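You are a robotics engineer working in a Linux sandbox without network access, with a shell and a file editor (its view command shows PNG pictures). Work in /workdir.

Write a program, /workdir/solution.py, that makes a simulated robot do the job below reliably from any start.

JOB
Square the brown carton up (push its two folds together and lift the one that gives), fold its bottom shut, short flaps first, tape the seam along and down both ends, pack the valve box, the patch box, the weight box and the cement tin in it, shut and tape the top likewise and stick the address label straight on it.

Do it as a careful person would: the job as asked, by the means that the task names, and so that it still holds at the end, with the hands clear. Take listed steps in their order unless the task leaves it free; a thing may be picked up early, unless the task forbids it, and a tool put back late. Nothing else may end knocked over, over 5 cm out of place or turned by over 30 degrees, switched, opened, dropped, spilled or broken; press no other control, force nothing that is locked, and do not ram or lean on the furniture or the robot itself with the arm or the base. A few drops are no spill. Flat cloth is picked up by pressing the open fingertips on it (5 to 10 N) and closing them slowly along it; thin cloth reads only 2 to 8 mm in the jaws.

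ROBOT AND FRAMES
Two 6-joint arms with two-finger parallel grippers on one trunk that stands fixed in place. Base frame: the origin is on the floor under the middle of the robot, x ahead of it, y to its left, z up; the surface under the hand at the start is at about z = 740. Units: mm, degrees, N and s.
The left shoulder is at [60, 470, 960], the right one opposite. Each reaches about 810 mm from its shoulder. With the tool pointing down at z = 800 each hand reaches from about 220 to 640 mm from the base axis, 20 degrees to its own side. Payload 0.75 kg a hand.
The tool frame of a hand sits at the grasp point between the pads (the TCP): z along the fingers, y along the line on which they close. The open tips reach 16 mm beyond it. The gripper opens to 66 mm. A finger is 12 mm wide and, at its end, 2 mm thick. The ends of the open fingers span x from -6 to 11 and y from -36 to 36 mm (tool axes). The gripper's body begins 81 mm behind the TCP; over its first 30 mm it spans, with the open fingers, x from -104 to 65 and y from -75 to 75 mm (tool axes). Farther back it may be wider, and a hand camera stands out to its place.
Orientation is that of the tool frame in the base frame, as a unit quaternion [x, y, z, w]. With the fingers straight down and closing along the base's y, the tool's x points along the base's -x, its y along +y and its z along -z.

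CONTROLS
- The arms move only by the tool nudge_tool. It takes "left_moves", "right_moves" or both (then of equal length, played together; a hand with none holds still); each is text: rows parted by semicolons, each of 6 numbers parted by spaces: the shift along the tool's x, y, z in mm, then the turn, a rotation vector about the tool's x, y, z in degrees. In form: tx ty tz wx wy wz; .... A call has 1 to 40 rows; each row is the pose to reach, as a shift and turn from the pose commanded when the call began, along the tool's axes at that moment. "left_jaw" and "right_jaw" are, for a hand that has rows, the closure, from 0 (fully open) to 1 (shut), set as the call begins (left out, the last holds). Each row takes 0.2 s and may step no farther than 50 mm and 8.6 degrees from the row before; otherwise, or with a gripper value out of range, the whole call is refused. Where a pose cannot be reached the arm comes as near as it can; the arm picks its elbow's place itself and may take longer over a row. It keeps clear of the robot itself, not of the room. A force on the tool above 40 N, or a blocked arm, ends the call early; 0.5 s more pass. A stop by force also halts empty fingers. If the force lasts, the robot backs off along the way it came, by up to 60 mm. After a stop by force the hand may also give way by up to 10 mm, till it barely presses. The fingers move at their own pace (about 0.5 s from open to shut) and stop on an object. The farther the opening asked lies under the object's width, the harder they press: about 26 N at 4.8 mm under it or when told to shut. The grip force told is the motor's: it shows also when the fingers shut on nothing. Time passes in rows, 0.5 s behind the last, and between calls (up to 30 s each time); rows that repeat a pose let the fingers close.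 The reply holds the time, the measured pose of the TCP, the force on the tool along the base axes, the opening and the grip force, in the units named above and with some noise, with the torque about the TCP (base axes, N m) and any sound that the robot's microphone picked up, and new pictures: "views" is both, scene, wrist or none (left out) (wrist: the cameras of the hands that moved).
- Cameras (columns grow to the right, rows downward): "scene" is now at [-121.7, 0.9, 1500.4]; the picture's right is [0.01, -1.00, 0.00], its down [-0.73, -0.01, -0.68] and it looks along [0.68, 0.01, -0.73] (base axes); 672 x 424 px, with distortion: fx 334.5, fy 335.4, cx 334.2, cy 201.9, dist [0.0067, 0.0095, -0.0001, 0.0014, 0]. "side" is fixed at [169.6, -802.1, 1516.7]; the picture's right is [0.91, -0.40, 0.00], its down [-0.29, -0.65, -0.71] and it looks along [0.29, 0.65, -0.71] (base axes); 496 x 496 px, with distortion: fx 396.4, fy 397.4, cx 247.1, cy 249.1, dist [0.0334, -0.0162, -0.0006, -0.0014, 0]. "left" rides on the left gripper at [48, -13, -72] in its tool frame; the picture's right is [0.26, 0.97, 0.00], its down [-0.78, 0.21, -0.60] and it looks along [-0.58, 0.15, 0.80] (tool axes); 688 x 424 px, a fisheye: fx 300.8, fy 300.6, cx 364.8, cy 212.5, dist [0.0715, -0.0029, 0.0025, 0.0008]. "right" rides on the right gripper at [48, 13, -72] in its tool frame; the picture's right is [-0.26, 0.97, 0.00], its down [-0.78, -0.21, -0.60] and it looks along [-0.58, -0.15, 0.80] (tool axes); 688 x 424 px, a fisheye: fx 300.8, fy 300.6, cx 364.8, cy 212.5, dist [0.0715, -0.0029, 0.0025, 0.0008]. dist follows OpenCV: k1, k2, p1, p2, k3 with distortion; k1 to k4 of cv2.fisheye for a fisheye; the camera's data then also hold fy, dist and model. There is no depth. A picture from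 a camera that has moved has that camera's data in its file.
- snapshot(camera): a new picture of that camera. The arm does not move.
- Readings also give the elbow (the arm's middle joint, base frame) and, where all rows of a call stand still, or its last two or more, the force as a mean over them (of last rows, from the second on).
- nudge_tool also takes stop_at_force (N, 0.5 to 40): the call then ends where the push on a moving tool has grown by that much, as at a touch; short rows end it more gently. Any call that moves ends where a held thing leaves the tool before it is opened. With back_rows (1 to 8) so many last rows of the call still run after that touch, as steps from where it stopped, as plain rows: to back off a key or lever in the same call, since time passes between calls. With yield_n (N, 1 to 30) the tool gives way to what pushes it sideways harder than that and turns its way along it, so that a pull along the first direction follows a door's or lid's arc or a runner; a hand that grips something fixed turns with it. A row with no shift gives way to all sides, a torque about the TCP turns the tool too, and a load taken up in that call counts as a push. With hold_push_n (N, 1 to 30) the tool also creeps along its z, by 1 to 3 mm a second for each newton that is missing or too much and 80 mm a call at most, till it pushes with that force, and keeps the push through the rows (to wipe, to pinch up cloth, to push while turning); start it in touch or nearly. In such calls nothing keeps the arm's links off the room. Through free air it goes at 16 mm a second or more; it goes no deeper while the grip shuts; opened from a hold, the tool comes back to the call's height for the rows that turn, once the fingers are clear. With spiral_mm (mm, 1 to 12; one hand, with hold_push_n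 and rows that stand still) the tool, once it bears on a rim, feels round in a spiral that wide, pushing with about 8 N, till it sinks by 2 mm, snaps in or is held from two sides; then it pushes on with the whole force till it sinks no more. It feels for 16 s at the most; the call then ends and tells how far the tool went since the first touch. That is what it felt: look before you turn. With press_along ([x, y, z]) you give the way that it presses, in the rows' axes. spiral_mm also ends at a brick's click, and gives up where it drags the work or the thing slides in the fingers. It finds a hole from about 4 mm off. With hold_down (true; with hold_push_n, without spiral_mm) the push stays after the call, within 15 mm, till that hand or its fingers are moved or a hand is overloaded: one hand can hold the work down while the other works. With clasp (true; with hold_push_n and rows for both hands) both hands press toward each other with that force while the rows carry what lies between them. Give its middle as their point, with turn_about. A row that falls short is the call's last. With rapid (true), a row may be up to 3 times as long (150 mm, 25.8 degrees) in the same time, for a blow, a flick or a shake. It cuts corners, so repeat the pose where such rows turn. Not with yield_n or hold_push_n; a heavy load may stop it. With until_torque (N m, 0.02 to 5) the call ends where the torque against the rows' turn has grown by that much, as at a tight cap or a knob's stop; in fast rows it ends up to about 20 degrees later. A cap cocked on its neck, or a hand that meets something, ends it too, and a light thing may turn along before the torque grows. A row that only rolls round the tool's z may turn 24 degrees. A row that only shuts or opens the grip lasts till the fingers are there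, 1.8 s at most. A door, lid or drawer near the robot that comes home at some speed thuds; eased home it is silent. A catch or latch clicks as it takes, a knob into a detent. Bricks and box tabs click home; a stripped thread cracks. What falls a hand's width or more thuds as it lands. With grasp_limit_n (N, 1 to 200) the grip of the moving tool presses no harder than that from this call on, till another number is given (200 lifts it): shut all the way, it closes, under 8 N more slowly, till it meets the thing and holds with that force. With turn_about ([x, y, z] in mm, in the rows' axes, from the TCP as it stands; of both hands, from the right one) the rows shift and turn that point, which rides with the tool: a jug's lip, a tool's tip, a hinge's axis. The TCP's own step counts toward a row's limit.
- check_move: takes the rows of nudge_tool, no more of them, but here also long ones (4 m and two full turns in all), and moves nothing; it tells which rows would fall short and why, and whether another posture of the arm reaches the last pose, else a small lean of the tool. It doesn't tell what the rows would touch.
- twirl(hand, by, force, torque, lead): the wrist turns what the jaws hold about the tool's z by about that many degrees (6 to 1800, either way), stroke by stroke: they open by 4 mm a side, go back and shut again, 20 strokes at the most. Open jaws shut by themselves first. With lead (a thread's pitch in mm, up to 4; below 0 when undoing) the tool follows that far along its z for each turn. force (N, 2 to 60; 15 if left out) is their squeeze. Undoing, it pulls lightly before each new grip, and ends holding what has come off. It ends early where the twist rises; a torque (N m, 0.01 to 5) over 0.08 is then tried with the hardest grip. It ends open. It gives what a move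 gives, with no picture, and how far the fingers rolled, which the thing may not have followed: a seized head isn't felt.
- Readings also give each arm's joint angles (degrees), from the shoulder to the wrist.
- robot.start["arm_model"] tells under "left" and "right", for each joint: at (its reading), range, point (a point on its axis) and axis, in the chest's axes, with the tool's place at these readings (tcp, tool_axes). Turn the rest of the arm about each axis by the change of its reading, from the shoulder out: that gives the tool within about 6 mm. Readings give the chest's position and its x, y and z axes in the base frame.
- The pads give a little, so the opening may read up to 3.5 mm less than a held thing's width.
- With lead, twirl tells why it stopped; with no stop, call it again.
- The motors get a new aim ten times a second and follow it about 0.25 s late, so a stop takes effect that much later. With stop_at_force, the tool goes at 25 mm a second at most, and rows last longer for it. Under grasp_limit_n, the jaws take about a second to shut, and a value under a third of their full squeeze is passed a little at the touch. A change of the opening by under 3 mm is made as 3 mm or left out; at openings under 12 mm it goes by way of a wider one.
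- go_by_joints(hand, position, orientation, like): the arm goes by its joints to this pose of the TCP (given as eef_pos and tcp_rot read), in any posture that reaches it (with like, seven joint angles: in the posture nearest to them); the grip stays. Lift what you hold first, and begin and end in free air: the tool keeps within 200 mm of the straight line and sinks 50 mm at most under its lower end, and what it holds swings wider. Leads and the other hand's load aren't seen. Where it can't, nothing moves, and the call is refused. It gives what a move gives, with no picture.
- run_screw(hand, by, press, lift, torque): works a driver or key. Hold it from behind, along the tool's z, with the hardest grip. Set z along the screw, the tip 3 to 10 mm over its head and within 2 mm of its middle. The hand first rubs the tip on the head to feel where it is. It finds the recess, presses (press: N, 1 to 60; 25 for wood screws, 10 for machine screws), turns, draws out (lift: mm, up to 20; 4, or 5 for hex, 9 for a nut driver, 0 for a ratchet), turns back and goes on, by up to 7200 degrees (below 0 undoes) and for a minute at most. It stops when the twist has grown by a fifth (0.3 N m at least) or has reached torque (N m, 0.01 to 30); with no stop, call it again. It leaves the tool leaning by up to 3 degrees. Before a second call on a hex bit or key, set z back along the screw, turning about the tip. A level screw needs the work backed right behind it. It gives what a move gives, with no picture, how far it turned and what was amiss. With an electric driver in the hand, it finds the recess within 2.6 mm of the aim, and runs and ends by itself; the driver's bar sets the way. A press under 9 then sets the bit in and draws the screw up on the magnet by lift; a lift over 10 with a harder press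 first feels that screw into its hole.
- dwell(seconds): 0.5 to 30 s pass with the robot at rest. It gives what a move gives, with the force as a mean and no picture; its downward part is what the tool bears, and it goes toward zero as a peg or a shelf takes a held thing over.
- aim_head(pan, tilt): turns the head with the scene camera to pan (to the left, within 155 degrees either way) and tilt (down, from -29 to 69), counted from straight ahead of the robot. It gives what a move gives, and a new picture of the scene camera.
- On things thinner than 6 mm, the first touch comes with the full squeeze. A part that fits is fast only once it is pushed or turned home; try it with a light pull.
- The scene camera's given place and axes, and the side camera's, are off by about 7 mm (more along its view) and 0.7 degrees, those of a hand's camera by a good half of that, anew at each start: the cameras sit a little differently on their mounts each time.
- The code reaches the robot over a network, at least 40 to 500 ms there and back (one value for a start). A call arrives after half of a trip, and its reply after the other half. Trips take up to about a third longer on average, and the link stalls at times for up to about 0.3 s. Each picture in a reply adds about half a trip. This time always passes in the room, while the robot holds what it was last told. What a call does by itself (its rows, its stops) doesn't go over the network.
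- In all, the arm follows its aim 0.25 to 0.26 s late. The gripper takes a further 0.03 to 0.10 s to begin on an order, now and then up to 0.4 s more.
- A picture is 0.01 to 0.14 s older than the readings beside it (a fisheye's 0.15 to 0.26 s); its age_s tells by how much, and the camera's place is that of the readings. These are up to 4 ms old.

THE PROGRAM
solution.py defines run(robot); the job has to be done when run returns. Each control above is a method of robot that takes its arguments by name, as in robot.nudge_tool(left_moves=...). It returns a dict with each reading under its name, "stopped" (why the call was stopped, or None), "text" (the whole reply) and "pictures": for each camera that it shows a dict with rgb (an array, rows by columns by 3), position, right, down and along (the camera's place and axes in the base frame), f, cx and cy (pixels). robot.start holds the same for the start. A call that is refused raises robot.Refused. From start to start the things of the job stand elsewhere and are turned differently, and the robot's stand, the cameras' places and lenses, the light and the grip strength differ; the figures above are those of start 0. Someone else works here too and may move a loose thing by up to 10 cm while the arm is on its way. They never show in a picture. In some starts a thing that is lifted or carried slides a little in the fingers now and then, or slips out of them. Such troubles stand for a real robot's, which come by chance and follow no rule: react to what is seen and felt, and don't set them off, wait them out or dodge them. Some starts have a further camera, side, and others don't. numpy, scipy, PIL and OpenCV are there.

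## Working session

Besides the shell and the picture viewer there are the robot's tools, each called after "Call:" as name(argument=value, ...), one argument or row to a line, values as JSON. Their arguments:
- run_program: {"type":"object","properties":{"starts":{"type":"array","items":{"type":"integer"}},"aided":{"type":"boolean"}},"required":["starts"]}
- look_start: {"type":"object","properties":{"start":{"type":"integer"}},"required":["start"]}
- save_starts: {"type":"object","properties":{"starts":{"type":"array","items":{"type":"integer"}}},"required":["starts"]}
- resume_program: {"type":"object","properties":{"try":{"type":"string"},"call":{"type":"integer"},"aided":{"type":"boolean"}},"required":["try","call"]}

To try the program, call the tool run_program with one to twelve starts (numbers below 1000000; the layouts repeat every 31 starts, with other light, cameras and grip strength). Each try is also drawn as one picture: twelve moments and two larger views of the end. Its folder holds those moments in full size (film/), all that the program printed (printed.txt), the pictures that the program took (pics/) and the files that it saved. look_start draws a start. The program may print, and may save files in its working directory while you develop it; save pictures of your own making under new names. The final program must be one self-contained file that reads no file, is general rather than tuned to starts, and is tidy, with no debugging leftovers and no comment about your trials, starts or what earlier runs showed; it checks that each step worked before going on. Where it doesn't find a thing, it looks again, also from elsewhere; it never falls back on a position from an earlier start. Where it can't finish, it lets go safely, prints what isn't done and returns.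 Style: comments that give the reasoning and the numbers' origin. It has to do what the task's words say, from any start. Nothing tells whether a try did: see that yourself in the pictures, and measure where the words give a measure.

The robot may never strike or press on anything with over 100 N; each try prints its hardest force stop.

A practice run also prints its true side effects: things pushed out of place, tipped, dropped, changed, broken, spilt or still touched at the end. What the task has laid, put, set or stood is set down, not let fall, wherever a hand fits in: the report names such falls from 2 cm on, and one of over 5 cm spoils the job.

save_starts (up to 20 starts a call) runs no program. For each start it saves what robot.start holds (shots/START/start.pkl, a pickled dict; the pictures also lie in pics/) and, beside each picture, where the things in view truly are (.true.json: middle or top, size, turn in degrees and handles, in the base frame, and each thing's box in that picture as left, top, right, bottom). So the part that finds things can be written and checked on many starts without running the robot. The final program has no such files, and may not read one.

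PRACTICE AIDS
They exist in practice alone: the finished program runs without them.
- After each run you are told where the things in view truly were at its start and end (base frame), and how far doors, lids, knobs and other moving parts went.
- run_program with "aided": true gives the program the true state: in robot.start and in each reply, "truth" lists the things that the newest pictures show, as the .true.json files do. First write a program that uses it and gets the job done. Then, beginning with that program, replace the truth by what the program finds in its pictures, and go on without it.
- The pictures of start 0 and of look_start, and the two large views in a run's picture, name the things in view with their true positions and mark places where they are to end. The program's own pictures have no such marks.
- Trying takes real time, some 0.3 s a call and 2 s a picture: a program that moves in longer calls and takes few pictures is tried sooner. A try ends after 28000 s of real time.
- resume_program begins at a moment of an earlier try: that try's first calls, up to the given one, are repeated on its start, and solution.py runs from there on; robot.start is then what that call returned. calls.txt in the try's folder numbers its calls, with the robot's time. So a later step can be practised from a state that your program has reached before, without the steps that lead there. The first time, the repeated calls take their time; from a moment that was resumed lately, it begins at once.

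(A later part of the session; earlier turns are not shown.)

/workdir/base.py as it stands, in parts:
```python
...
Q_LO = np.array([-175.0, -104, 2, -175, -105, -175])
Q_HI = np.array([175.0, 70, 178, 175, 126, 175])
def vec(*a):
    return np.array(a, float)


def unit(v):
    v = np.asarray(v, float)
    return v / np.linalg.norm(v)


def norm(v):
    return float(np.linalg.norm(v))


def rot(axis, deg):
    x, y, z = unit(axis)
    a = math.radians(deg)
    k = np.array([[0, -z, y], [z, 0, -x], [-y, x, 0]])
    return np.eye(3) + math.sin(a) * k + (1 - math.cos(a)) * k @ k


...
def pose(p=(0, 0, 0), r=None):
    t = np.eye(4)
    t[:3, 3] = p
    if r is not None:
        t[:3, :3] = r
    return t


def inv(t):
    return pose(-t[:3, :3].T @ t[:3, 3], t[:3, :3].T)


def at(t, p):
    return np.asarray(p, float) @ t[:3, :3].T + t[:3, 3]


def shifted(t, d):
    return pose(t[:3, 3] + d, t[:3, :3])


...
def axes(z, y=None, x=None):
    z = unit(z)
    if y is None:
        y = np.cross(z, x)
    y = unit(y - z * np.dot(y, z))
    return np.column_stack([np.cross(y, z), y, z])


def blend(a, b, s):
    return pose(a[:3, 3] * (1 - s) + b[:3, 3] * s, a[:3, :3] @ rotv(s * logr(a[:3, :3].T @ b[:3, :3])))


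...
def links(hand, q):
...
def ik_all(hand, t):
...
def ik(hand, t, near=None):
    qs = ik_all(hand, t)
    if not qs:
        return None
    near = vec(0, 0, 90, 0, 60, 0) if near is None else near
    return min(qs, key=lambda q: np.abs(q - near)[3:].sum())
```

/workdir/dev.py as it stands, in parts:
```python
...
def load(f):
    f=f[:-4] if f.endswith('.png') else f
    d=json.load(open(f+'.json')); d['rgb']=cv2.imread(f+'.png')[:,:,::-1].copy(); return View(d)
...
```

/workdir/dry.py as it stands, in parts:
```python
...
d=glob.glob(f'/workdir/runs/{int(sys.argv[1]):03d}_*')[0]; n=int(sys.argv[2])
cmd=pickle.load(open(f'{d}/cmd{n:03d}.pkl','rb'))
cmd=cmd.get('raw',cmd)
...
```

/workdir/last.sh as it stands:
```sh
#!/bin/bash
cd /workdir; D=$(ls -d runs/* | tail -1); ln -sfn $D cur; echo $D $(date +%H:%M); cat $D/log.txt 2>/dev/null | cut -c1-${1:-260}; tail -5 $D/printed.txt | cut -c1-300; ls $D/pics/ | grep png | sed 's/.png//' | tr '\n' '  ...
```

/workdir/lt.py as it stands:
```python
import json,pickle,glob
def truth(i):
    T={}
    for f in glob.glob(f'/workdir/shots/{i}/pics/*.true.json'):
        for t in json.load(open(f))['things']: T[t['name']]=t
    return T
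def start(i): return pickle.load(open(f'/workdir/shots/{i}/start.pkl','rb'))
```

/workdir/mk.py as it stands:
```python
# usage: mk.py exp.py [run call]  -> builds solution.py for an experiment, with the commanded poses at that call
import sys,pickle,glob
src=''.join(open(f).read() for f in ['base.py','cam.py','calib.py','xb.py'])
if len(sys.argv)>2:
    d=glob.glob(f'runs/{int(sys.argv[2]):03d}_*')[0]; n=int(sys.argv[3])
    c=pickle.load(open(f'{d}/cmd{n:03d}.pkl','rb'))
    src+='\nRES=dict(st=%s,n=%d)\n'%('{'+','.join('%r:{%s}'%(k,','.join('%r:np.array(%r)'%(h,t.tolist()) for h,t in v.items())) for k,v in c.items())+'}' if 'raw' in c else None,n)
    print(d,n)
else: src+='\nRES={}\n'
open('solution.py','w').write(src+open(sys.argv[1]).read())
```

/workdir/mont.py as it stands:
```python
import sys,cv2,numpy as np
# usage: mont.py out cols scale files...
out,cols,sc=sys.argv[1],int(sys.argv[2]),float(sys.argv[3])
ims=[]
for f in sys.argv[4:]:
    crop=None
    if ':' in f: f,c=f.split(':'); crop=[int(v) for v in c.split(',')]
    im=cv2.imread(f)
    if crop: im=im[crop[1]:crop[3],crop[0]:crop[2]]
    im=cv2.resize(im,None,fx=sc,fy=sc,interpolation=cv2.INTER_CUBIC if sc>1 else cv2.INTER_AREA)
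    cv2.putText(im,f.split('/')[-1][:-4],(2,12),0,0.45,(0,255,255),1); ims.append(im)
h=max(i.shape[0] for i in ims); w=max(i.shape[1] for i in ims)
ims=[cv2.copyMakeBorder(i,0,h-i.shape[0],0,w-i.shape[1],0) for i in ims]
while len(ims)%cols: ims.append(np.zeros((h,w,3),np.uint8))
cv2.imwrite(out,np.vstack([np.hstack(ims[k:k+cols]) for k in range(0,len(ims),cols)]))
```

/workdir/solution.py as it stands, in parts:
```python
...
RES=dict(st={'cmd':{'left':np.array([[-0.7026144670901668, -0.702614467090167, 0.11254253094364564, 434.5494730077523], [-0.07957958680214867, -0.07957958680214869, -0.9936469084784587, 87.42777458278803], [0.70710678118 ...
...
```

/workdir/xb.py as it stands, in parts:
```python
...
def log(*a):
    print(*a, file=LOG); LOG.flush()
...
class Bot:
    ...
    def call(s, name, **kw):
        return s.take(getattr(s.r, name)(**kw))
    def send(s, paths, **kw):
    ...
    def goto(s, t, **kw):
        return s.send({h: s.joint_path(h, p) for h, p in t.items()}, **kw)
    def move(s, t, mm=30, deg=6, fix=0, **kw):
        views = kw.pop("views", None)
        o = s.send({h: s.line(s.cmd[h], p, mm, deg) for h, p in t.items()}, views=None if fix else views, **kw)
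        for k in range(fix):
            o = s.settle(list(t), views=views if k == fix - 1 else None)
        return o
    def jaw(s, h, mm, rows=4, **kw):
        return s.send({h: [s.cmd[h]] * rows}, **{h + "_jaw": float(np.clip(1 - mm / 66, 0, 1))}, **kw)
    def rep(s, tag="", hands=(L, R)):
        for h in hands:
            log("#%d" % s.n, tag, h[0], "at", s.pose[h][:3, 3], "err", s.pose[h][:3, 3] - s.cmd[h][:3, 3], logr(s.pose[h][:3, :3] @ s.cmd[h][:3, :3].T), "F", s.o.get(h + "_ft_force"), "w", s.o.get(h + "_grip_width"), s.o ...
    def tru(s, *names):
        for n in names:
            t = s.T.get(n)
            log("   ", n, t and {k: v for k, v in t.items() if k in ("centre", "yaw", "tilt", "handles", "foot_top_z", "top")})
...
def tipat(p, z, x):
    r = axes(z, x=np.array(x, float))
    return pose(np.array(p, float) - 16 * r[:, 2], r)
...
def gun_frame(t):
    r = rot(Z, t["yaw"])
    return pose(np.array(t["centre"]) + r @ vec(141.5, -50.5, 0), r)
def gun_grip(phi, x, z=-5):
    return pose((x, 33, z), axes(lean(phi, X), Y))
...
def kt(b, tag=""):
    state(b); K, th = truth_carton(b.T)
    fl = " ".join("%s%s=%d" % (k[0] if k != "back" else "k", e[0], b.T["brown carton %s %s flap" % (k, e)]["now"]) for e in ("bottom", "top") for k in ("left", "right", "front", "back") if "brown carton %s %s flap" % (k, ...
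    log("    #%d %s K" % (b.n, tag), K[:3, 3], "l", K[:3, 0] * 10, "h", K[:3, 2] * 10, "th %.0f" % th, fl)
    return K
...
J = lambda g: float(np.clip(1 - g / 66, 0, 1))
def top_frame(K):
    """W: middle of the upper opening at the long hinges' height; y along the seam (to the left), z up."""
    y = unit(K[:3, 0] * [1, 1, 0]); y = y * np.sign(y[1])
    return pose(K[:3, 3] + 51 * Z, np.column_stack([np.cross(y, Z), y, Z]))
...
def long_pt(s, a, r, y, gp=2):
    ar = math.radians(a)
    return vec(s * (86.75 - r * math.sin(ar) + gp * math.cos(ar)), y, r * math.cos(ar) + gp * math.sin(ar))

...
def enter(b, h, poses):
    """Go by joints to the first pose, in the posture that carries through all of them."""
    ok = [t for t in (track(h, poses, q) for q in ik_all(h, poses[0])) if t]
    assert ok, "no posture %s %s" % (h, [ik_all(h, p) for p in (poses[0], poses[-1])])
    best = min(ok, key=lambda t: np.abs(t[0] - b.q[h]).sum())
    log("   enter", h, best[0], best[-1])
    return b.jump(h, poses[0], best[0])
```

Call:
resume_program(
  try="043_start8",
  call=174,
  aided=true,
)

```text
start 8: the program crashed; ended at 266 s after 3 calls; force stops 1, the hardest at 40 N; side effects: none; picture: runs/044_start8/film.png
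truly, at the start (base frame, mm): brown carton middle [393.0, -13.0, 742.0], turned -90.0 degrees; valve box middle [305.0, 192.0, 761.0], turned -29.0 degrees; brown carton inside top [349.0, -13.0, 828.0], turned -90.0 degrees; patch box middle [346.0, 364.0, 756.0], turned -57.0 degrees; weight box middle [446.0, 322.0, 757.0], turned -13.0 degrees; cement tin middle [467.0, 173.0, 766.0], turned -117.0 degrees; address label middle [568.0, 277.0, 815.0], turned -107.0 degrees; brown carton left wall middle [394.0, 22.0, 749.0], turned to 2.0 degrees (shut 90.0, open 0.0); brown carton left bottom flap middle [304.0, 23.0, 749.0], turned to 0.0 degrees (shut 90.0, open 0.0); brown carton front bottom flap middle [300.0, -12.0, 742.0], turned to 0.0 degrees (shut 90.0, open 0.0); brown carton left top flap middle [484.0, 21.0, 749.0], turned to 0.0 degrees (shut 90.0, open 0.0); brown carton front top flap middle [487.0, -14.0, 742.0], turned to 0.0 degrees (shut 90.0, open 0.0); brown carton back wall middle [392.0, -183.0, 752.0], turned to 178.0 degrees (shut 90.0, open 0.0); brown carton back bottom flap middle [298.0, -182.0, 752.0], turned to 0.0 degrees (shut 90.0, open 0.0); spare tape roll middle [470.0, 450.0, 764.0], turned -90.0 degrees; brown carton back top flap middle [486.0, -184.0, 752.0], turned to 0.0 degrees (shut 90.0, open 0.0)
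truly, at the end (base frame, mm): brown carton middle [327.0, -100.0, 876.0], turned -84.0 degrees; valve box middle [299.0, 193.0, 761.0], turned -28.0 degrees; brown carton inside top [414.0, -91.0, 921.0], turned -84.0 degrees; patch box middle [346.0, 364.0, 756.0], turned -57.0 degrees; weight box middle [446.0, 322.0, 757.0], turned -13.0 degrees; cement tin middle [482.0, 173.0, 766.0], turned -120.0 degrees; address label middle [568.0, 277.0, 815.0], turned -107.0 degrees; red tape gun middle [493.0, -432.0, 769.0], turned 31.0 degrees; brown carton left wall middle [400.0, 28.0, 876.0], turned to 88.6 degrees (shut 90.0, open 0.0); brown carton left bottom flap middle [404.0, -15.0, 925.0], turned to 88.2 degrees (shut 90.0, open 0.0); brown carton back bottom flap middle [470.0, -88.0, 958.0], turned to 44.9 degrees (shut 90.0, open 0.0); brown carton left top flap middle [400.0, 28.0, 787.0], turned to -0.1 degrees (shut 90.0, open 0.0); brown carton front bottom flap middle [358.0, -97.0, 958.0], turned to 45.1 degrees (shut 90.0, open 0.0); brown carton back wall middle [500.0, -85.0, 876.0], turned to 91.4 degrees (shut 90.0, open 0.0); sealed stock box middle [782.0, -544.0, 805.0], turned -92.0 degrees; brown carton right wall middle [428.0, -214.0, 876.0], turned to 88.6 degrees (shut 90.0, open 0.0)
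truly, parts that move: brown carton left wall turns from 90 (shut) to 0 (open) degrees: 2 at the start, 2 to 88.6 on the way, 88.6 at the end; brown carton left bottom flap turns from 90 (shut) to 0 (open) degrees: 0 at the start, 0 to 93.1 on the way, 88.2 at the end; brown carton front bottom flap turns from 90 (shut) to 0 (open) degrees: 0 at the start, -1.4 to 81 on the way, 45.1 at the end; brown carton left top flap turns from 90 (shut) to 0 (open) degrees: 0 at the start, -0.1 to 0 on the way, -0.1 at the end; brown carton front top flap turns from 90 (shut) to 0 (open) degrees: 0 at the start, -0.3 to 2.1 on the way, 0.9 at the end; brown carton back wall turns from 90 (shut) to 0 (open) degrees: 178 at the start, 91.4 to 178 on the way, 91.4 at the end; brown carton back bottom flap turns from 90 (shut) to 0 (open) degrees: 0 at the start, -0.6 to 78.5 on the way, 44.9 at the end; brown carton back top flap turns from 90 (shut) to 0 (open) degrees: 0 at the start, -0.2 to 2.7 on the way, 2.7 at the end
Traceback (most recent call last):
  File "solution.py", line 523, in run
    enter(b, R, [up, t]); b.move({R: t}, views="wrist")
                          ~~~~~~^^^^^^^^^^^^^^^^^^^^^^^
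  File "solution.py", line 391, in move
    o = s.send({h: s.line(s.cmd[h], p, mm, deg) for h, p in t.items()}, views=None if fix else views, **kw)
  File "solution.py", line 363, in send
    assert "stop_at_force" in kw
           ^^^^^^^^^^^^^^^^^^^^^
AssertionError
```

```bash
cd /workdir && ./last.sh && python3 mont.py v/a.png 2 1.2 $(ls cur/pics/*_right.png | tail -4)
```

```text
runs/044_start8 20:30
no (-25, 15, 135)
[ 581.6 -403.2  819.8] [ 680.6 -516.   840.5]
   enter right [ -5.1  65.3  22.3  35.2 114.8  47.6] [ -5.1  67.2  30.1  33.1 106.8  41.8]
STOP stopped in row 3 (right hand): the force on the tool passed its limit at 40 N (the readings are from after the stop); the commanded pose is now the measured one
    o = s.send({h: s.line(s.cmd[h], p, mm, deg) for h, p in t.items()}, views=None if fix else views, **kw)
  File "solution.py", line 363, in send
    assert "stop_at_force" in kw
           ^^^^^^^^^^^^^^^^^^^^^
AssertionError
217_scene 220_right 
```

View /workdir/v/a.png

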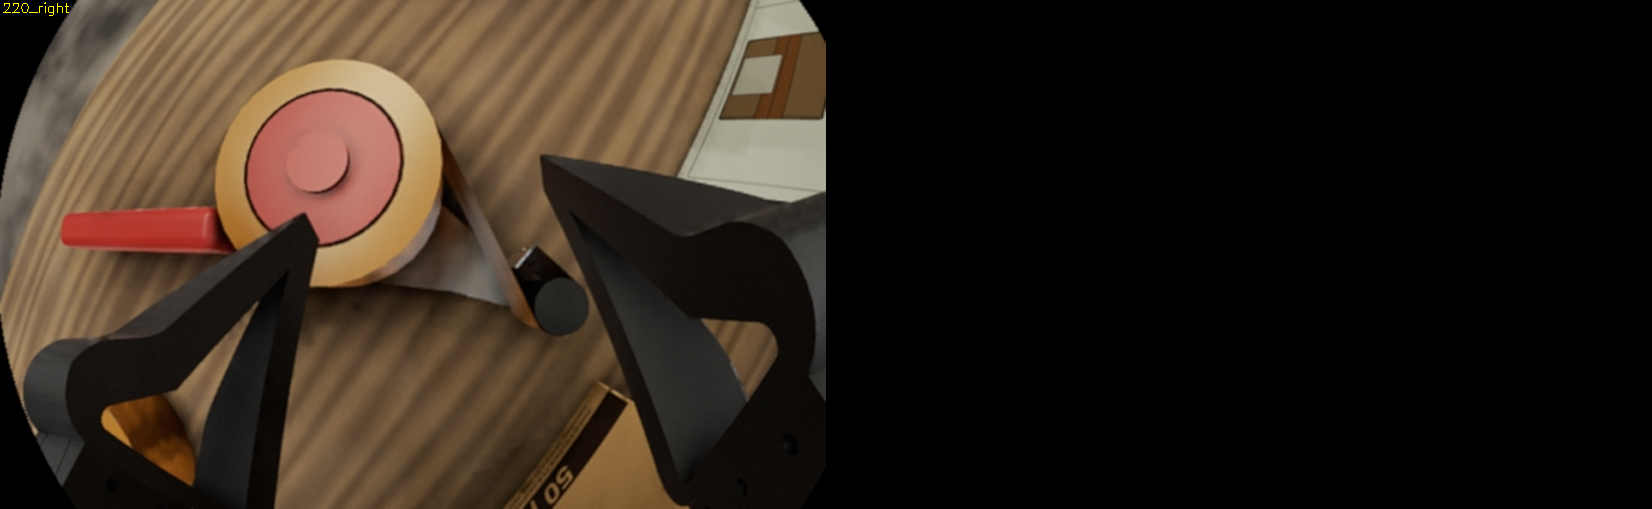

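```bash
cd /workdir && cat > s1.py <<'E'
import itertools
for f in ['base.py']: exec(open(f).read())
np.set_printoptions(precision=0,suppress=True,linewidth=200)
def lean(deg, d): return -Z * math.cos(math.radians(deg)) + unit(d) * math.sin(math.radians(deg))
def gun_at(p, alpha, travel):
    a = math.radians(alpha); t = unit(travel)
    xg = -t * math.cos(a) - Z * math.sin(a); zg = np.cross(Z, t)
    return pose(p, np.column_stack([xg, np.cross(zg, xg), zg]))
def path(c,psi,zt,b0,b1,b2):
    t=rot(Z,psi)@Y
    P=[(-160,-55,b0),(-135,-55,b0),(-135,0,b0),(-122,12,b0),(-60,12,(b0+b1)/2),(0,12,b1),(60,12,(b1+b2)/2),(122,12,b2),(135,0,b2),(135,-55,b2),(135,-55,b2+20),(165,-55,b2+20)]
    return [gun_at(vec(c[0],c[1],zt+z)+t*s,b,t) for s,z,b in P]
def score(ps):
    best=-99
    for q in ik_all(R,ps[0]):
        m=99
        for p in ps:
            q2=ik(R,p,q)
            if q2 is None or np.abs(q2-q).max()>55: m=-99;break
            q=q2; w=links(R,q)[1]
            m=min(m,(q-Q_LO).min(),(Q_HI-q).min(),q[2]-20,155-q[2],abs(q[4])-5,(w[0]-60)/4)
        best=max(best,m)
    return best
if __name__=='__main__':
  for phi,xg in ((0,-190),(25,-190),(45,-190),(59,-225)):
    res=[]
    for psi in range(-30,181,15):
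      for cx in (360,400,440):
        for cy in (-280,-220,-160,-100,-40):
            s=max(min(score([g@pose((xg,33,-5),axes(lean(phi,X),Y*fl)) for g in path((cx,cy),psi,zt,100,60,35)]) for zt in (929,844)) for fl in (1,-1))
            if s>0: res.append((round(s),psi,cx,cy))
    print(phi,xg,len(res)); 
    for cy in (-280,-220,-160,-100,-40): print('  ',sorted([r for r in res if r[3]==cy])[::-1][:7])
E
time python3 s1.py
```

```text
0 -190 17
   []
   [(5, 60, 440, -220), (2, 60, 400, -220)]
   [(12, 60, 440, -160), (3, 75, 440, -160), (2, 60, 400, -160), (1, 75, 400, -160)]
   [(14, 75, 440, -100), (12, 60, 440, -100), (7, 75, 400, -100), (2, 60, 400, -100), (2, 15, 360, -100), (1, 15, 400, -100), (0, 90, 400, -100)]
   [(12, 60, 440, -40), (10, 75, 440, -40), (7, 90, 360, -40), (7, 75, 400, -40)]
25 -190 0
   []
   []
   []
   []
   []
45 -190 2
   []
   [(17, 30, 440, -220)]
   []
   [(2, 45, 440, -100)]
   []
59 -225 2
   [(19, 30, 440, -280), (9, 30, 400, -280)]
   []
   []
   []
   []
real	0m7.211s
user	0m7.200s
sys	0m0.100s
```

```bash
cd /workdir && cat > exp17.py <<'E'
def run(robot):
    b = Bot(robot, **RES)
    W = top_frame(kt(b))
    hold = lambda z: W @ tipat((0, 85, z), lean(45, -Y), -Y)
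    b.move({L: shifted(b.cmd[L], vec(0, 20, 50)), R: shifted(b.cmd[R], vec(0, -30, 30))}, left_jaw=0, right_jaw=J(50))
    enter(b, L, [hold(90), hold(40), hold(-10)])
    b.move({L: hold(55)}); b.move({L: hold(-10)}, mm=8); b.rep("hold", [L]); kt(b)
    G = gun_frame(dict(centre=[493, -432, 769], yaw=31)); H = gun_grip(50, -225); g = G @ H
    enter(b, R, [shifted(g, 110 * Z), g])
    b.move({R: shifted(g, 40 * Z)}, fix=1); b.move({R: g}, mm=10, fix=1); b.rep("at", [R])
    b.jaw(R, 0); b.rep("shut", [R])
    b.move({R: shifted(b.cmd[R], 60 * Z)}, mm=8, views="scene"); b.rep("lift", [R]); b.tru("red tape gun")
    b.move({R: shifted(b.cmd[R], 160 * Z)}, mm=15, views="scene"); b.rep("lift", [R]); b.tru("red tape gun")
    H = gun_grip(57, -225)
    P = lambda s, z, beta: W @ gun_at((0, s, z), beta, Y) @ H
    b.goto({R: P(-210, -30, 100)}); b.move({R: P(-170, -50, 100)}, fix=1, views="scene"); b.rep("start", [R]); b.tru("red tape gun"); b.call("snapshot", camera="side")
E
python3 mk.py exp17.py 43 174 && python3 dry.py 43 174
```

```text
runs/043_start8 174
dry ok
```

Call:
resume_program(
  try="043_start8",
  call=174,
  aided=true,
)

```text
start 8: the program crashed; ended at 287 s after 15 calls; force stops 0; side effects: depot carton back bottom is still touched; depot carton front bottom is still touched; depot gun is still touched; picture: runs/045_start8/film.png
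truly, at the start (base frame, mm): brown carton middle [393.0, -13.0, 742.0], turned -90.0 degrees; valve box middle [305.0, 192.0, 761.0], turned -29.0 degrees; brown carton inside top [349.0, -13.0, 828.0], turned -90.0 degrees; patch box middle [346.0, 364.0, 756.0], turned -57.0 degrees; weight box middle [446.0, 322.0, 757.0], turned -13.0 degrees; cement tin middle [467.0, 173.0, 766.0], turned -117.0 degrees; address label middle [568.0, 277.0, 815.0], turned -107.0 degrees; brown carton left wall middle [394.0, 22.0, 749.0], turned to 2.0 degrees (shut 90.0, open 0.0); brown carton left bottom flap middle [304.0, 23.0, 749.0], turned to 0.0 degrees (shut 90.0, open 0.0); brown carton front bottom flap middle [300.0, -12.0, 742.0], turned to 0.0 degrees (shut 90.0, open 0.0); brown carton left top flap middle [484.0, 21.0, 749.0], turned to 0.0 degrees (shut 90.0, open 0.0); brown carton front top flap middle [487.0, -14.0, 742.0], turned to 0.0 degrees (shut 90.0, open 0.0); brown carton back wall middle [392.0, -183.0, 752.0], turned to 178.0 degrees (shut 90.0, open 0.0); brown carton back bottom flap middle [298.0, -182.0, 752.0], turned to 0.0 degrees (shut 90.0, open 0.0); spare tape roll middle [470.0, 450.0, 764.0], turned -90.0 degrees; brown carton back top flap middle [486.0, -184.0, 752.0], turned to 0.0 degrees (shut 90.0, open 0.0)
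truly, at the end (base frame, mm): brown carton middle [327.0, -101.0, 876.0], turned -84.0 degrees; valve box middle [299.0, 193.0, 761.0], turned -28.0 degrees; brown carton inside top [413.0, -91.0, 921.0], turned -84.0 degrees; patch box middle [346.0, 364.0, 756.0], turned -57.0 degrees; weight box middle [446.0, 322.0, 757.0], turned -13.0 degrees; cement tin middle [482.0, 173.0, 766.0], turned -120.0 degrees; address label middle [568.0, 277.0, 815.0], turned -107.0 degrees; brown carton left bottom flap middle [404.0, -15.0, 923.0], turned to 90.0 degrees (shut 90.0, open 0.0); brown carton left wall middle [400.0, 28.0, 876.0], turned to 88.6 degrees (shut 90.0, open 0.0); brown carton front bottom flap middle [370.0, -96.0, 927.0], turned to 90.3 degrees (shut 90.0, open 0.0); brown carton back bottom flap middle [457.0, -90.0, 927.0], turned to 89.8 degrees (shut 90.0, open 0.0); red tape gun middle [473.0, -377.0, 1010.0], turned 31.0 degrees; brown carton back wall middle [500.0, -85.0, 876.0], turned to 91.4 degrees (shut 90.0, open 0.0); brown carton left top flap middle [400.0, 28.0, 787.0], turned to -0.1 degrees (shut 90.0, open 0.0); brown carton right bottom flap middle [423.0, -171.0, 923.0], turned to 90.0 degrees (shut 90.0, open 0.0); brown carton front top flap middle [327.0, -100.0, 783.0], turned to 0.4 degrees (shut 90.0, open 0.0)
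truly, parts that move: brown carton left wall turns from 90 (shut) to 0 (open) degrees: 2 at the start, 2 to 88.7 on the way, 88.6 at the end; brown carton left bottom flap turns from 90 (shut) to 0 (open) degrees: 0 at the start, 0 to 90 on the way, 90 at the end; brown carton front bottom flap turns from 90 (shut) to 0 (open) degrees: 0 at the start, 0 to 90.3 on the way, 90.3 at the end; brown carton left top flap turns from 90 (shut) to 0 (open) degrees: 0 at the start, -0.1 to 0 on the way, -0.1 at the end; brown carton front top flap turns from 90 (shut) to 0 (open) degrees: 0 at the start, 0 to 0.4 on the way, 0.4 at the end; brown carton back wall turns from 90 (shut) to 0 (open) degrees: 178 at the start, 91.3 to 178 on the way, 91.4 at the end; brown carton back bottom flap turns from 90 (shut) to 0 (open) degrees: 0 at the start, 0 to 89.8 on the way, 89.8 at the end; brown carton back top flap turns from 90 (shut) to 0 (open) degrees: 0 at the start, 0 to 0 on the way, 0 at the end
Traceback (most recent call last):
  File "solution.py", line 527, in run
    b.goto({R: P(-210, -30, 100)}); b.move({R: P(-170, -50, 100)}, fix=1, views="scene"); b.rep("start", [R]); b.tru("red tape gun"); b.call("snapshot", camera="side")
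    ~~~~~~^^^^^^^^^^^^^^^^^^^^^^^^
  File "solution.py", line 388, in goto
    return s.send({h: s.joint_path(h, p) for h, p in t.items()}, **kw)
           ~~~~~~^^^^^^^^^^^^^^^^^^^^^^^^^^^^^^^^^^^^^^^^^^^^^^^^^^^^^
  File "solution.py", line 365, in send
    assert "out of reach" not in o["text"]
           ^^^^^^^^^^^^^^^^^^^^^^^^^^^^^^^
AssertionError
```

```bash
cd /workdir && ./last.sh && python3 mont.py v/a.png 2 1.3 $(ls cur/pics/*_s*.png | tail -4)
```

```text
runs/045_start8 20:33
    #175  K [413.6 -92.8 876.2] l [-1.1  9.9 -0. ] h [  0.  -0. -10.] th 89 lb=88 rb=88 fb=45 kb=44 lt=0 rt=0
   enter left [ 45.   21.6  77.4  35.8  48.9 125.2] [ 45.   27.5  87.9  47.7  36.6 109.1]
#179 hold l at [404.2  -1.4 947.4] err [ 1.4 -4.3 18.9] [-1.8 -1.2  0. ] F [5.0, -4.8, 14.3] w 65.7 0.1
    #180  K [413.5 -93.  876.2] l [-1.1  9.9  0. ] h [ -0.   0. -10.] th 89 lb=89 rb=89 fb=88 kb=87 lt=0 ft=0
   enter right [-22.4   6.3 139.9 -88.  -38.   46.5] [-22.4  30.7 138.8 -61.6 -44.4  12. ]
#185 at r at [ 430.9 -490.6  764.1] err [ 0.4 -0.6  0.1] [-0.1 -0.2 -0. ] F [6.9, -1.7, -11.1] w 50.5 0.1
#186 shut r at [ 430.4 -489.9  763.9] err [-0.1  0.1 -0.1] [-0.1 -0.2  0.1] F [5.7, -3.5, -5.0] w 21.8 21.8
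#187 lift r at [ 427.4 -489.9  820.2] err [-3.   0.1 -3.8] [-0.4  0.4  0.2] F [8.3, -2.8, -13.3] w 21.8 21.7
    red tape gun {'centre': [492.0, -432.0, 805.0], 'yaw': 32.0, 'tilt': 15, 'foot_top_z': [736.0, 873.0], 'handles': [[424.0, -494.0, 829.0]]}
#188 lift r at [ 428.3 -490.5  978.4] err [-2.1 -0.5 -5.6] [-0.4  0.7  0.4] F [1.7, 0.7, -13.3] w 21.8 22.0
    red tape gun {'centre': [451.0, -459.0, 894.0], 'yaw': 33.0, 'tilt': 78, 'foot_top_z': [737.0, 1050.0], 'handles': [[444.0, -484.0, 985.0]]}
  #189 ['right hand out of reach, approached as far as the arm can: row 22 (row 22: joint 4 at its end (1 is at the shoulder); short by 5.0 mm and 3.0 degrees)']
           ~~~~~~^^^^^^^^^^^^^^^^^^^^^^^^^^^^^^^^^^^^^^^^^^^^^^^^^^^^^
  File "solution.py", line 365, in send
    assert "out of reach" not in o["text"]
           ^^^^^^^^^^^^^^^^^^^^^^^^^^^^^^^
AssertionError
218_scene 219_scene 224_scene 231_scene 232_scene 
```

View /workdir/v/a.png

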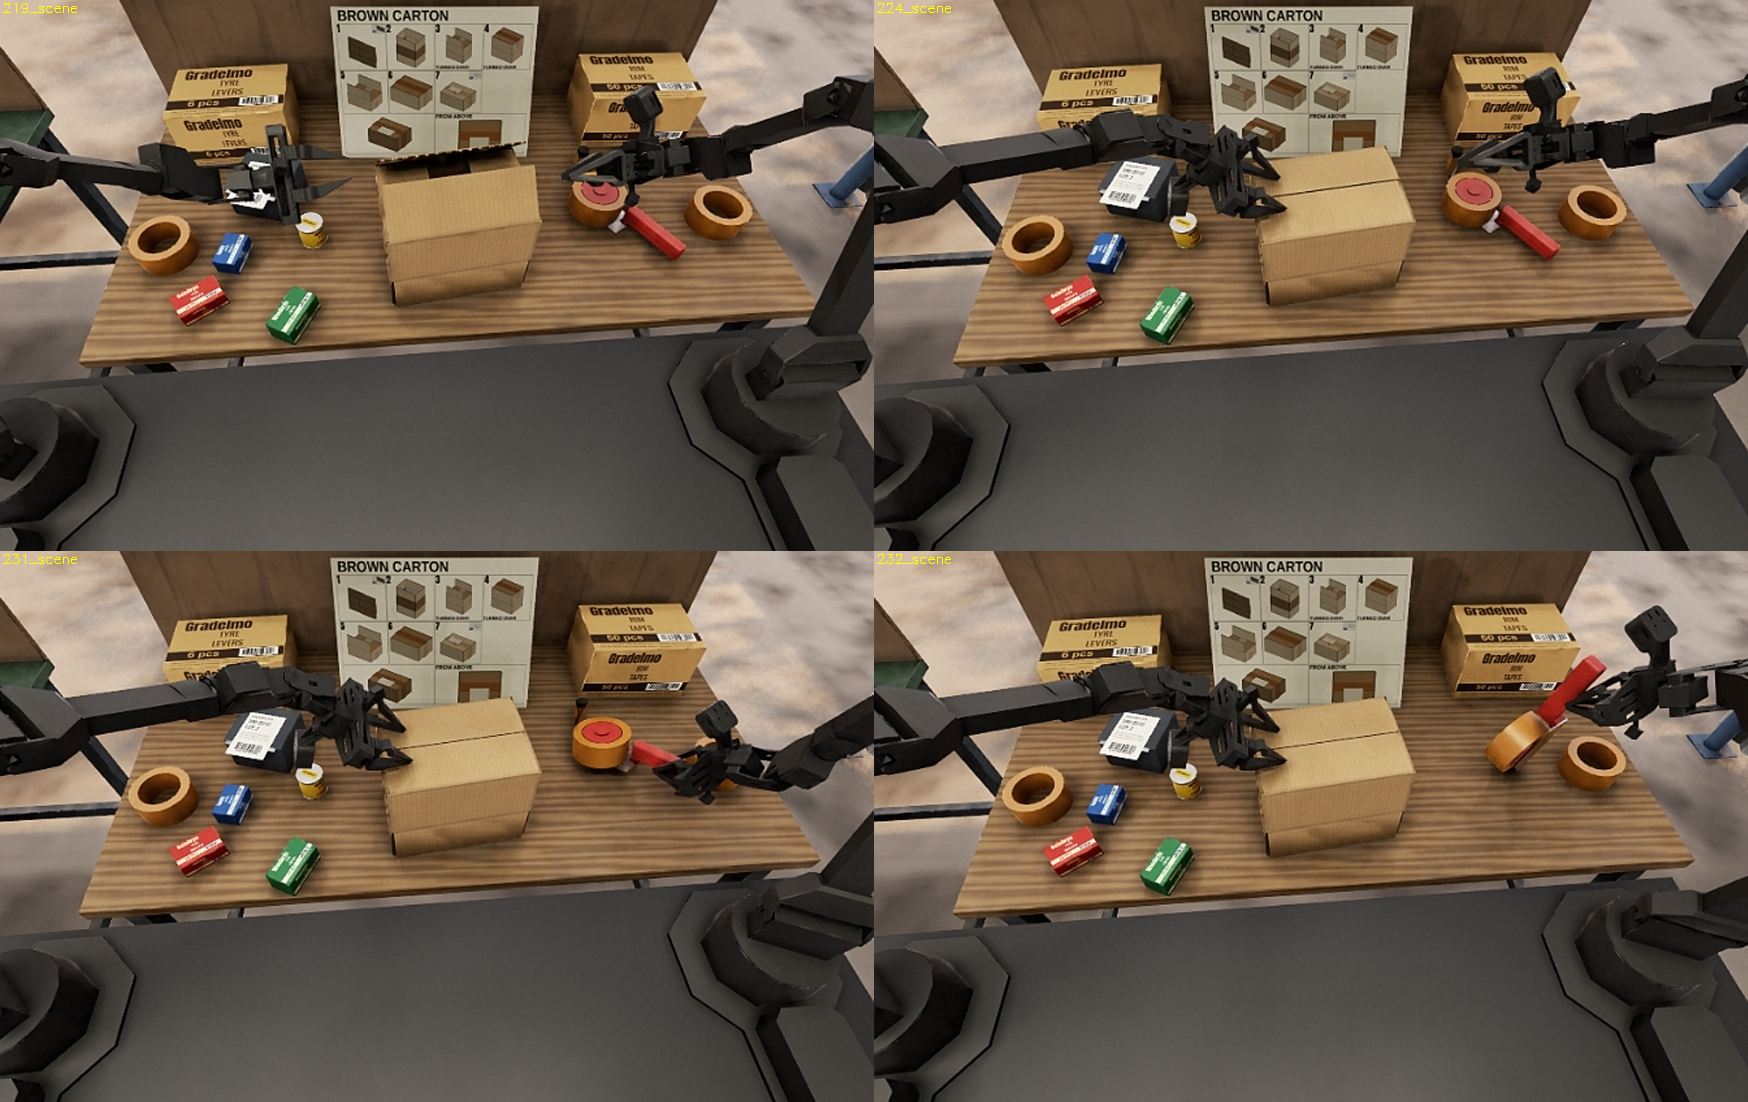

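```bash
cd /workdir && python3 - <<'E'
import pickle
from lt import start
s=start(8)
for h in ('right',):
    for k,j in enumerate(s['arm_model'][h] if isinstance(s['arm_model'][h],list) else s['arm_model'][h]['joints']): print(k,j['at'],j['range'])
o,T=pickle.load(open('runs/045_start8/obs189.pkl','rb')); print(o['right_joint angles'],o['right_eef_pos'])
E
cat > s2.py <<'E'
exec(open('s1.py').read().split("if __name__")[0])
def score2(ps):
    best=(-99,'')
    for q in ik_all(R,ps[0]):
        m=(99,'')
        for k,p in enumerate(ps):
            q2=ik(R,p,q)
            if q2 is None or np.abs(q2-q).max()>60: m=(-99,'x');break
            q=q2; w=links(R,q)[1]
            m=min(m,((q-Q_LO).min(),'lo%d@%d'%((q-Q_LO).argmin()+1,k)),((Q_HI-q).min(),'hi%d@%d'%((Q_HI-q).argmin()+1,k)),(q[2]-20,'far@%d'%k),(160-q[2],'near@%d'%k),(abs(q[4]),'sing@%d'%k),((w[0]-20)/4,'back@%d'%k))
        best=max(best,m)
    return best
import sys
for phi,xg in ((-30,-190),(-15,-190),(0,-190),(15,-190),(30,-190),(45,-190),(60,-190)):
    res=[]
    for psi in range(0,106,15):
      for cx in (380,420,460):
        for cy in (-260,-200,-140,-80,-20):
          for fl in (1,-1):
            s=min(score2([g@pose((xg,33,-5),axes(lean(phi,X),Y*fl)) for g in path((cx,cy),psi,zt,95,60,38)]) for zt in (929,844))
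            if s[0]>0: res.append((round(s[0]),s[1],psi,cx,cy,fl))
    print(phi,xg,len(res)); 
    for r in sorted(res)[::-1][:6]: print('   ',r)
E
python3 s2.py
```

```text
-30 -190 78
    (19, 'lo5@1', 60, 380, -20, -1)
    (18, 'lo5@1', 45, 460, -80, -1)
    (17, 'hi2@9', 45, 420, -20, -1)
    (16, 'hi2@9', 45, 460, -20, -1)
    (15, 'near@9', 75, 380, -140, 1)
    (15, 'hi4@11', 60, 460, -200, 1)
-15 -190 105
    (30, 'lo5@1', 45, 460, -140, -1)
    (27, 'hi2@9', 45, 460, -80, -1)
    (27, 'hi2@0', 60, 420, -80, -1)
    (27, 'back@8', 45, 420, -80, -1)
    (26, 'lo5@1', 45, 420, -140, -1)
    (25, 'hi2@9', 30, 460, -140, -1)
0 -190 63
    (28, 'sing@5', 45, 460, -140, -1)
    (27, 'hi2@0', 60, 460, -80, -1)
    (26, 'sing@4', 30, 460, -200, -1)
    (26, 'near@5', 45, 460, -200, -1)
    (26, 'near@10', 60, 460, -140, -1)
    (26, 'hi2@9', 30, 460, -140, -1)
15 -190 4
    (8, 'hi2@9', 15, 380, -140, -1)
    (5, 'sing@2', 0, 460, -260, -1)
    (4, 'far@8', 15, 420, -140, -1)
    (2, 'lo4@0', 15, 380, -140, 1)
30 -190 1
    (4, 'sing@5', 60, 460, -140, -1)
45 -190 12
    (29, 'sing@4', 30, 460, -260, -1)
    (24, 'hi2@9', 30, 460, -200, -1)
    (24, 'back@8', 30, 420, -200, -1)
    (24, 'back@8', 30, 420, -260, -1)
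    (20, 'back@8', 45, 460, -140, -1)
    (13, 'far@8', 45, 460, -80, -1)
60 -190 15
    (26, 'hi5@8', 30, 460, -260, -1)
    (23, 'hi5@8', 30, 420, -260, -1)
    (22, 'back@8', 45, 460, -200, -1)
    (22, 'back@8', 45, 460, -260, -1)
    (19, 'back@8', 30, 380, -260, -1)
    (17, 'far@3', 45, 460, -140, -1)Traceback (most recent call last):
  File "<stdin>", line 5, in <module>
KeyError: 'joints'
```

```bash
cd /workdir
python3 -c "
from lt import start
s=start(8); m=s['arm_model']['right']; print(type(m), m.keys() if hasattr(m,'keys') else '')
print([(v['range']) for k,v in m.items() if isinstance(v,dict) and 'range' in v] or m)
import pickle
o,T=pickle.load(open('runs/045_start8/obs189.pkl','rb')); print(o['right_joint angles'],o['right_eef_pos'])" | cut -c1-900
cat >> xb.py <<'E'
def grip2(phi, x, z=-5):
    return pose((x, 33, z), axes(lean(phi, X), -Y))
def gun_in_hand(b):
    t = b.T.get("red tape gun")
    if not t: log("   no gun"); return None
    c, h = (at(inv(b.pose[R]), p) for p in (t["centre"], t["handles"][0])); d = c - h
    phi = math.degrees(math.atan2(d[2], d[0])); slip = math.degrees(math.asin(-d[1] / norm(d))) - 10
    r = axes(lean(phi, X), -Y).T
    G = pose(h - r @ vec(-235, 34, 0), r)
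    log("   gun phi %.1f slip %.1f tcp in gun" % (phi, slip), inv(G)[:3, 3], "tilt", t["tilt"])
    return inv(G)
E
cat > exp18.py <<'E'
def run(robot):
    b = Bot(robot, **RES)
    W = top_frame(kt(b))
    def pinch(s, e, a, depth=22, up=1):
        ar = math.radians(a); d = vec(-s * math.sin(ar), 0, math.cos(ar))
        return W @ tipat(long_pt(s, a, 66, e * (120 - depth), 0), -e * Y, up * d)
    b.jaw(R, 30); b.move({R: pinch(-1, -1, 45, -40, -1)}, mm=15)
    b.move({R: shifted(b.cmd[R], vec(0, -130, 50))}, right_jaw=J(50))
    W1 = pose((430, -185, 927), rot(Z, 38))
    rel = inv(W) @ b.cmd[L]
    b.send({L: [blend(W, W1, f) @ rel for f in np.linspace(0, 1, 16)[1:]]}); W = top_frame(kt(b))
    b.jaw(L, 30); b.move({L: pinch(1, 1, 45, -40)}, mm=15)
    hold = lambda z: W @ tipat((0, 85, z), lean(45, -Y), -Y)
    b.move({L: shifted(b.cmd[L], vec(0, 20, 50))}, left_jaw=0)
    enter(b, L, [hold(90), hold(40), hold(-10)])
    b.move({L: hold(55)}); b.move({L: hold(-14)}, mm=8); b.rep("hold", [L]); W = top_frame(kt(b))
    G = gun_frame(dict(centre=[493, -432, 769], yaw=31)); H = grip2(35, -192); g = G @ H
    enter(b, R, [shifted(g, 110 * Z), g])
    b.move({R: shifted(g, 40 * Z)}, fix=1); b.move({R: g}, mm=10, fix=1); b.rep("at", [R])
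    b.jaw(R, 0); b.rep("shut", [R])
    for dz in (40, 50, 60, 60):
        b.move({R: shifted(b.cmd[R], dz * Z)}, mm=10, views="scene"); b.rep("lift", [R]); H = gun_in_hand(b)
    b.call("snapshot", camera="side"); b.call("snapshot", camera="right")
E
python3 mk.py exp18.py 43 170 && python3 dry.py 43 170
```

```text
<class 'dict'> dict_keys(['at', 'range', 'point', 'axis', 'slides', 'tcp', 'tool_axes'])
{'at': [57.29, 42.2, 0.0, 44.83, -0.05, 93.86, 57.14], 'range': [[-175.0, 175.0], [-104.0, 70.0], [0.0, 0.0], [2.0, 178.0], [-175.0, 175.0], [-105.0, 126.0], [-175.0, 175.0]], 'point': [[60.0, -470.0, -48.1], [60.0, -470.0, 0.0], [60.0, -470.0, 0.0], [192.7, -263.3, 182.2], [300.6, -95.2, 192.6], [354.6, -11.2, 197.7], [353.8, -12.6, 93.0]], 'axis': [[0.0, 0.0, 1.0], [-0.8414, 0.5403, 0.0], [0.0, 0.0, 0.0], [-0.8414, 0.5403, 0.0], [0.5396, 0.8403, 0.0517], [-0.8414, 0.5404, -0.0008], [-0.0078, -0.0136, -0.9999]], 'slides': [False, False, False, False, False, False, False], 'tcp': [353.1, -13.9, -2.0], 'tool_axes': [[-1.0, -0.0019, 0.007], [-0.002, 0.9999, -0.0136], [-0.007, -0.0136, -0.9999]]}
[11.2, -12.5, 0.0, 102.6, -175.5, -60.2, 7.3] [441.7, -380.3, 1092.5]
runs/043_start8 170
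[(530, 'b.move({R: shifted(b.cmd[R], vec(0, -130, 50))}, right_jaw=J(50))')] AssertionError('path right row 3: [ -12.5   19.9  116.7 -104.  -102.9   86.8] -> [-16.4  19.4 114.8  73.6 106.1 -91.6] at [ 393.5 -376.2 1013.9]')
```

Call:
resume_program(
  try="043_start8",
  call=170,
  aided=true,
)

```text
start 8: the program crashed; ended at 259 s after 3 calls; force stops 0; side effects: depot carton back bottom is still touched; picture: runs/046_start8/film.png
truly, at the start (base frame, mm): brown carton middle [393.0, -13.0, 742.0], turned -90.0 degrees; valve box middle [305.0, 192.0, 761.0], turned -29.0 degrees; brown carton inside top [349.0, -13.0, 828.0], turned -90.0 degrees; patch box middle [346.0, 364.0, 756.0], turned -57.0 degrees; weight box middle [446.0, 322.0, 757.0], turned -13.0 degrees; cement tin middle [467.0, 173.0, 766.0], turned -117.0 degrees; address label middle [568.0, 277.0, 815.0], turned -107.0 degrees; brown carton left wall middle [394.0, 22.0, 749.0], turned to 2.0 degrees (shut 90.0, open 0.0); brown carton left bottom flap middle [304.0, 23.0, 749.0], turned to 0.0 degrees (shut 90.0, open 0.0); brown carton front bottom flap middle [300.0, -12.0, 742.0], turned to 0.0 degrees (shut 90.0, open 0.0); brown carton left top flap middle [484.0, 21.0, 749.0], turned to 0.0 degrees (shut 90.0, open 0.0); brown carton front top flap middle [487.0, -14.0, 742.0], turned to 0.0 degrees (shut 90.0, open 0.0); brown carton back wall middle [392.0, -183.0, 752.0], turned to 178.0 degrees (shut 90.0, open 0.0); brown carton back bottom flap middle [298.0, -182.0, 752.0], turned to 0.0 degrees (shut 90.0, open 0.0); spare tape roll middle [470.0, 450.0, 764.0], turned -90.0 degrees; brown carton back top flap middle [486.0, -184.0, 752.0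], turned to 0.0 degrees (shut 90.0, open 0.0)
truly, at the end (base frame, mm): brown carton middle [328.0, -100.0, 877.0], turned -84.0 degrees; valve box middle [299.0, 193.0, 761.0], turned -28.0 degrees; brown carton inside top [414.0, -91.0, 921.0], turned -84.0 degrees; patch box middle [346.0, 364.0, 756.0], turned -57.0 degrees; weight box middle [446.0, 322.0, 757.0], turned -13.0 degrees; cement tin middle [482.0, 173.0, 766.0], turned -120.0 degrees; address label middle [568.0, 277.0, 815.0], turned -107.0 degrees; brown carton left bottom flap middle [405.0, -15.0, 925.0], turned to 88.1 degrees (shut 90.0, open 0.0); brown carton left wall middle [401.0, 29.0, 877.0], turned to 88.6 degrees (shut 90.0, open 0.0); brown carton back bottom flap middle [471.0, -88.0, 958.0], turned to 45.1 degrees (shut 90.0, open 0.0); brown carton right bottom flap middle [424.0, -171.0, 925.0], turned to 88.1 degrees (shut 90.0, open 0.0); brown carton right wall middle [428.0, -214.0, 877.0], turned to 88.6 degrees (shut 90.0, open 0.0); brown carton front bottom flap middle [358.0, -97.0, 958.0], turned to 45.1 degrees (shut 90.0, open 0.0); brown carton back wall middle [501.0, -85.0, 877.0], turned to 91.4 degrees (shut 90.0, open 0.0); brown carton left top flap middle [401.0, 29.0, 787.0], turned to -0.1 degrees (shut 90.0, open 0.0); brown carton right top flap middle [428.0, -213.0, 787.0], turned to 0.1 degrees (shut 90.0, open 0.0)
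truly, parts that move: brown carton left wall turns from 90 (shut) to 0 (open) degrees: 2 at the start, 2 to 88.6 on the way, 88.6 at the end; brown carton left bottom flap turns from 90 (shut) to 0 (open) degrees: 0 at the start, 0 to 93.1 on the way, 88.1 at the end; brown carton front bottom flap turns from 90 (shut) to 0 (open) degrees: 0 at the start, -1.4 to 81 on the way, 45.1 at the end; brown carton left top flap turns from 90 (shut) to 0 (open) degrees: 0 at the start, -0.1 to 0 on the way, -0.1 at the end; brown carton front top flap turns from 90 (shut) to 0 (open) degrees: 0 at the start, -0.3 to 2.1 on the way, 0.9 at the end; brown carton back wall turns from 90 (shut) to 0 (open) degrees: 178 at the start, 91.4 to 178 on the way, 91.4 at the end; brown carton back bottom flap turns from 90 (shut) to 0 (open) degrees: 0 at the start, -0.6 to 78.5 on the way, 45.1 at the end; brown carton back top flap turns from 90 (shut) to 0 (open) degrees: 0 at the start, -0.2 to 2.7 on the way, 2.7 at the end
Traceback (most recent call last):
  File "solution.py", line 530, in run
    b.move({R: shifted(b.cmd[R], vec(0, -130, 50))}, right_jaw=J(50))
    ~~~~~~^^^^^^^^^^^^^^^^^^^^^^^^^^^^^^^^^^^^^^^^^^^^^^^^^^^^^^^^^^^
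  File "solution.py", line 391, in move
    o = s.send({h: s.line(s.cmd[h], p, mm, deg) for h, p in t.items()}, views=None if fix else views, **kw)
  File "solution.py", line 345, in send
    assert q2 is not None and np.abs(q2 - q).max() < 70, "path %s row %d: %s -> %s at %s" % (h, k, q, q2, t[:3, 3])
           ^^^^^^^^^^^^^^^^^^^^^^^^^^^^^^^^^^^^^^^^^^^^
AssertionError: path right row 3: [ -12.5   19.9  116.7 -104.  -102.9   86.8] -> [-16.4  19.4 114.8  73.6 106.1 -91.6] at [ 393.5 -376.2 1013.9]
```

```bash
cd /workdir && ./last.sh && python3 mont.py v/a.png 3 0.9 $(ls cur/pics/*.png | tail -3)
```

```text
runs/046_start8 20:37
    #171  K [413.6 -92.8 876.2] l [-1.1  9.9 -0. ] h [  0.  -0. -10.] th 89 lb=88 rb=88 fb=45 kb=45 lt=0 rt=0
    o = s.send({h: s.line(s.cmd[h], p, mm, deg) for h, p in t.items()}, views=None if fix else views, **kw)
  File "solution.py", line 345, in send
    assert q2 is not None and np.abs(q2 - q).max() < 70, "path %s row %d: %s -> %s at %s" % (h, k, q, q2, t[:3, 3])
           ^^^^^^^^^^^^^^^^^^^^^^^^^^^^^^^^^^^^^^^^^^^^
AssertionError: path right row 3: [ -12.5   19.9  116.7 -104.  -102.9   86.8] -> [-16.4  19.4 114.8  73.6 106.1 -91.6] at [ 393.5 -376.2 1013.9]
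213_scene 214_scene 
```

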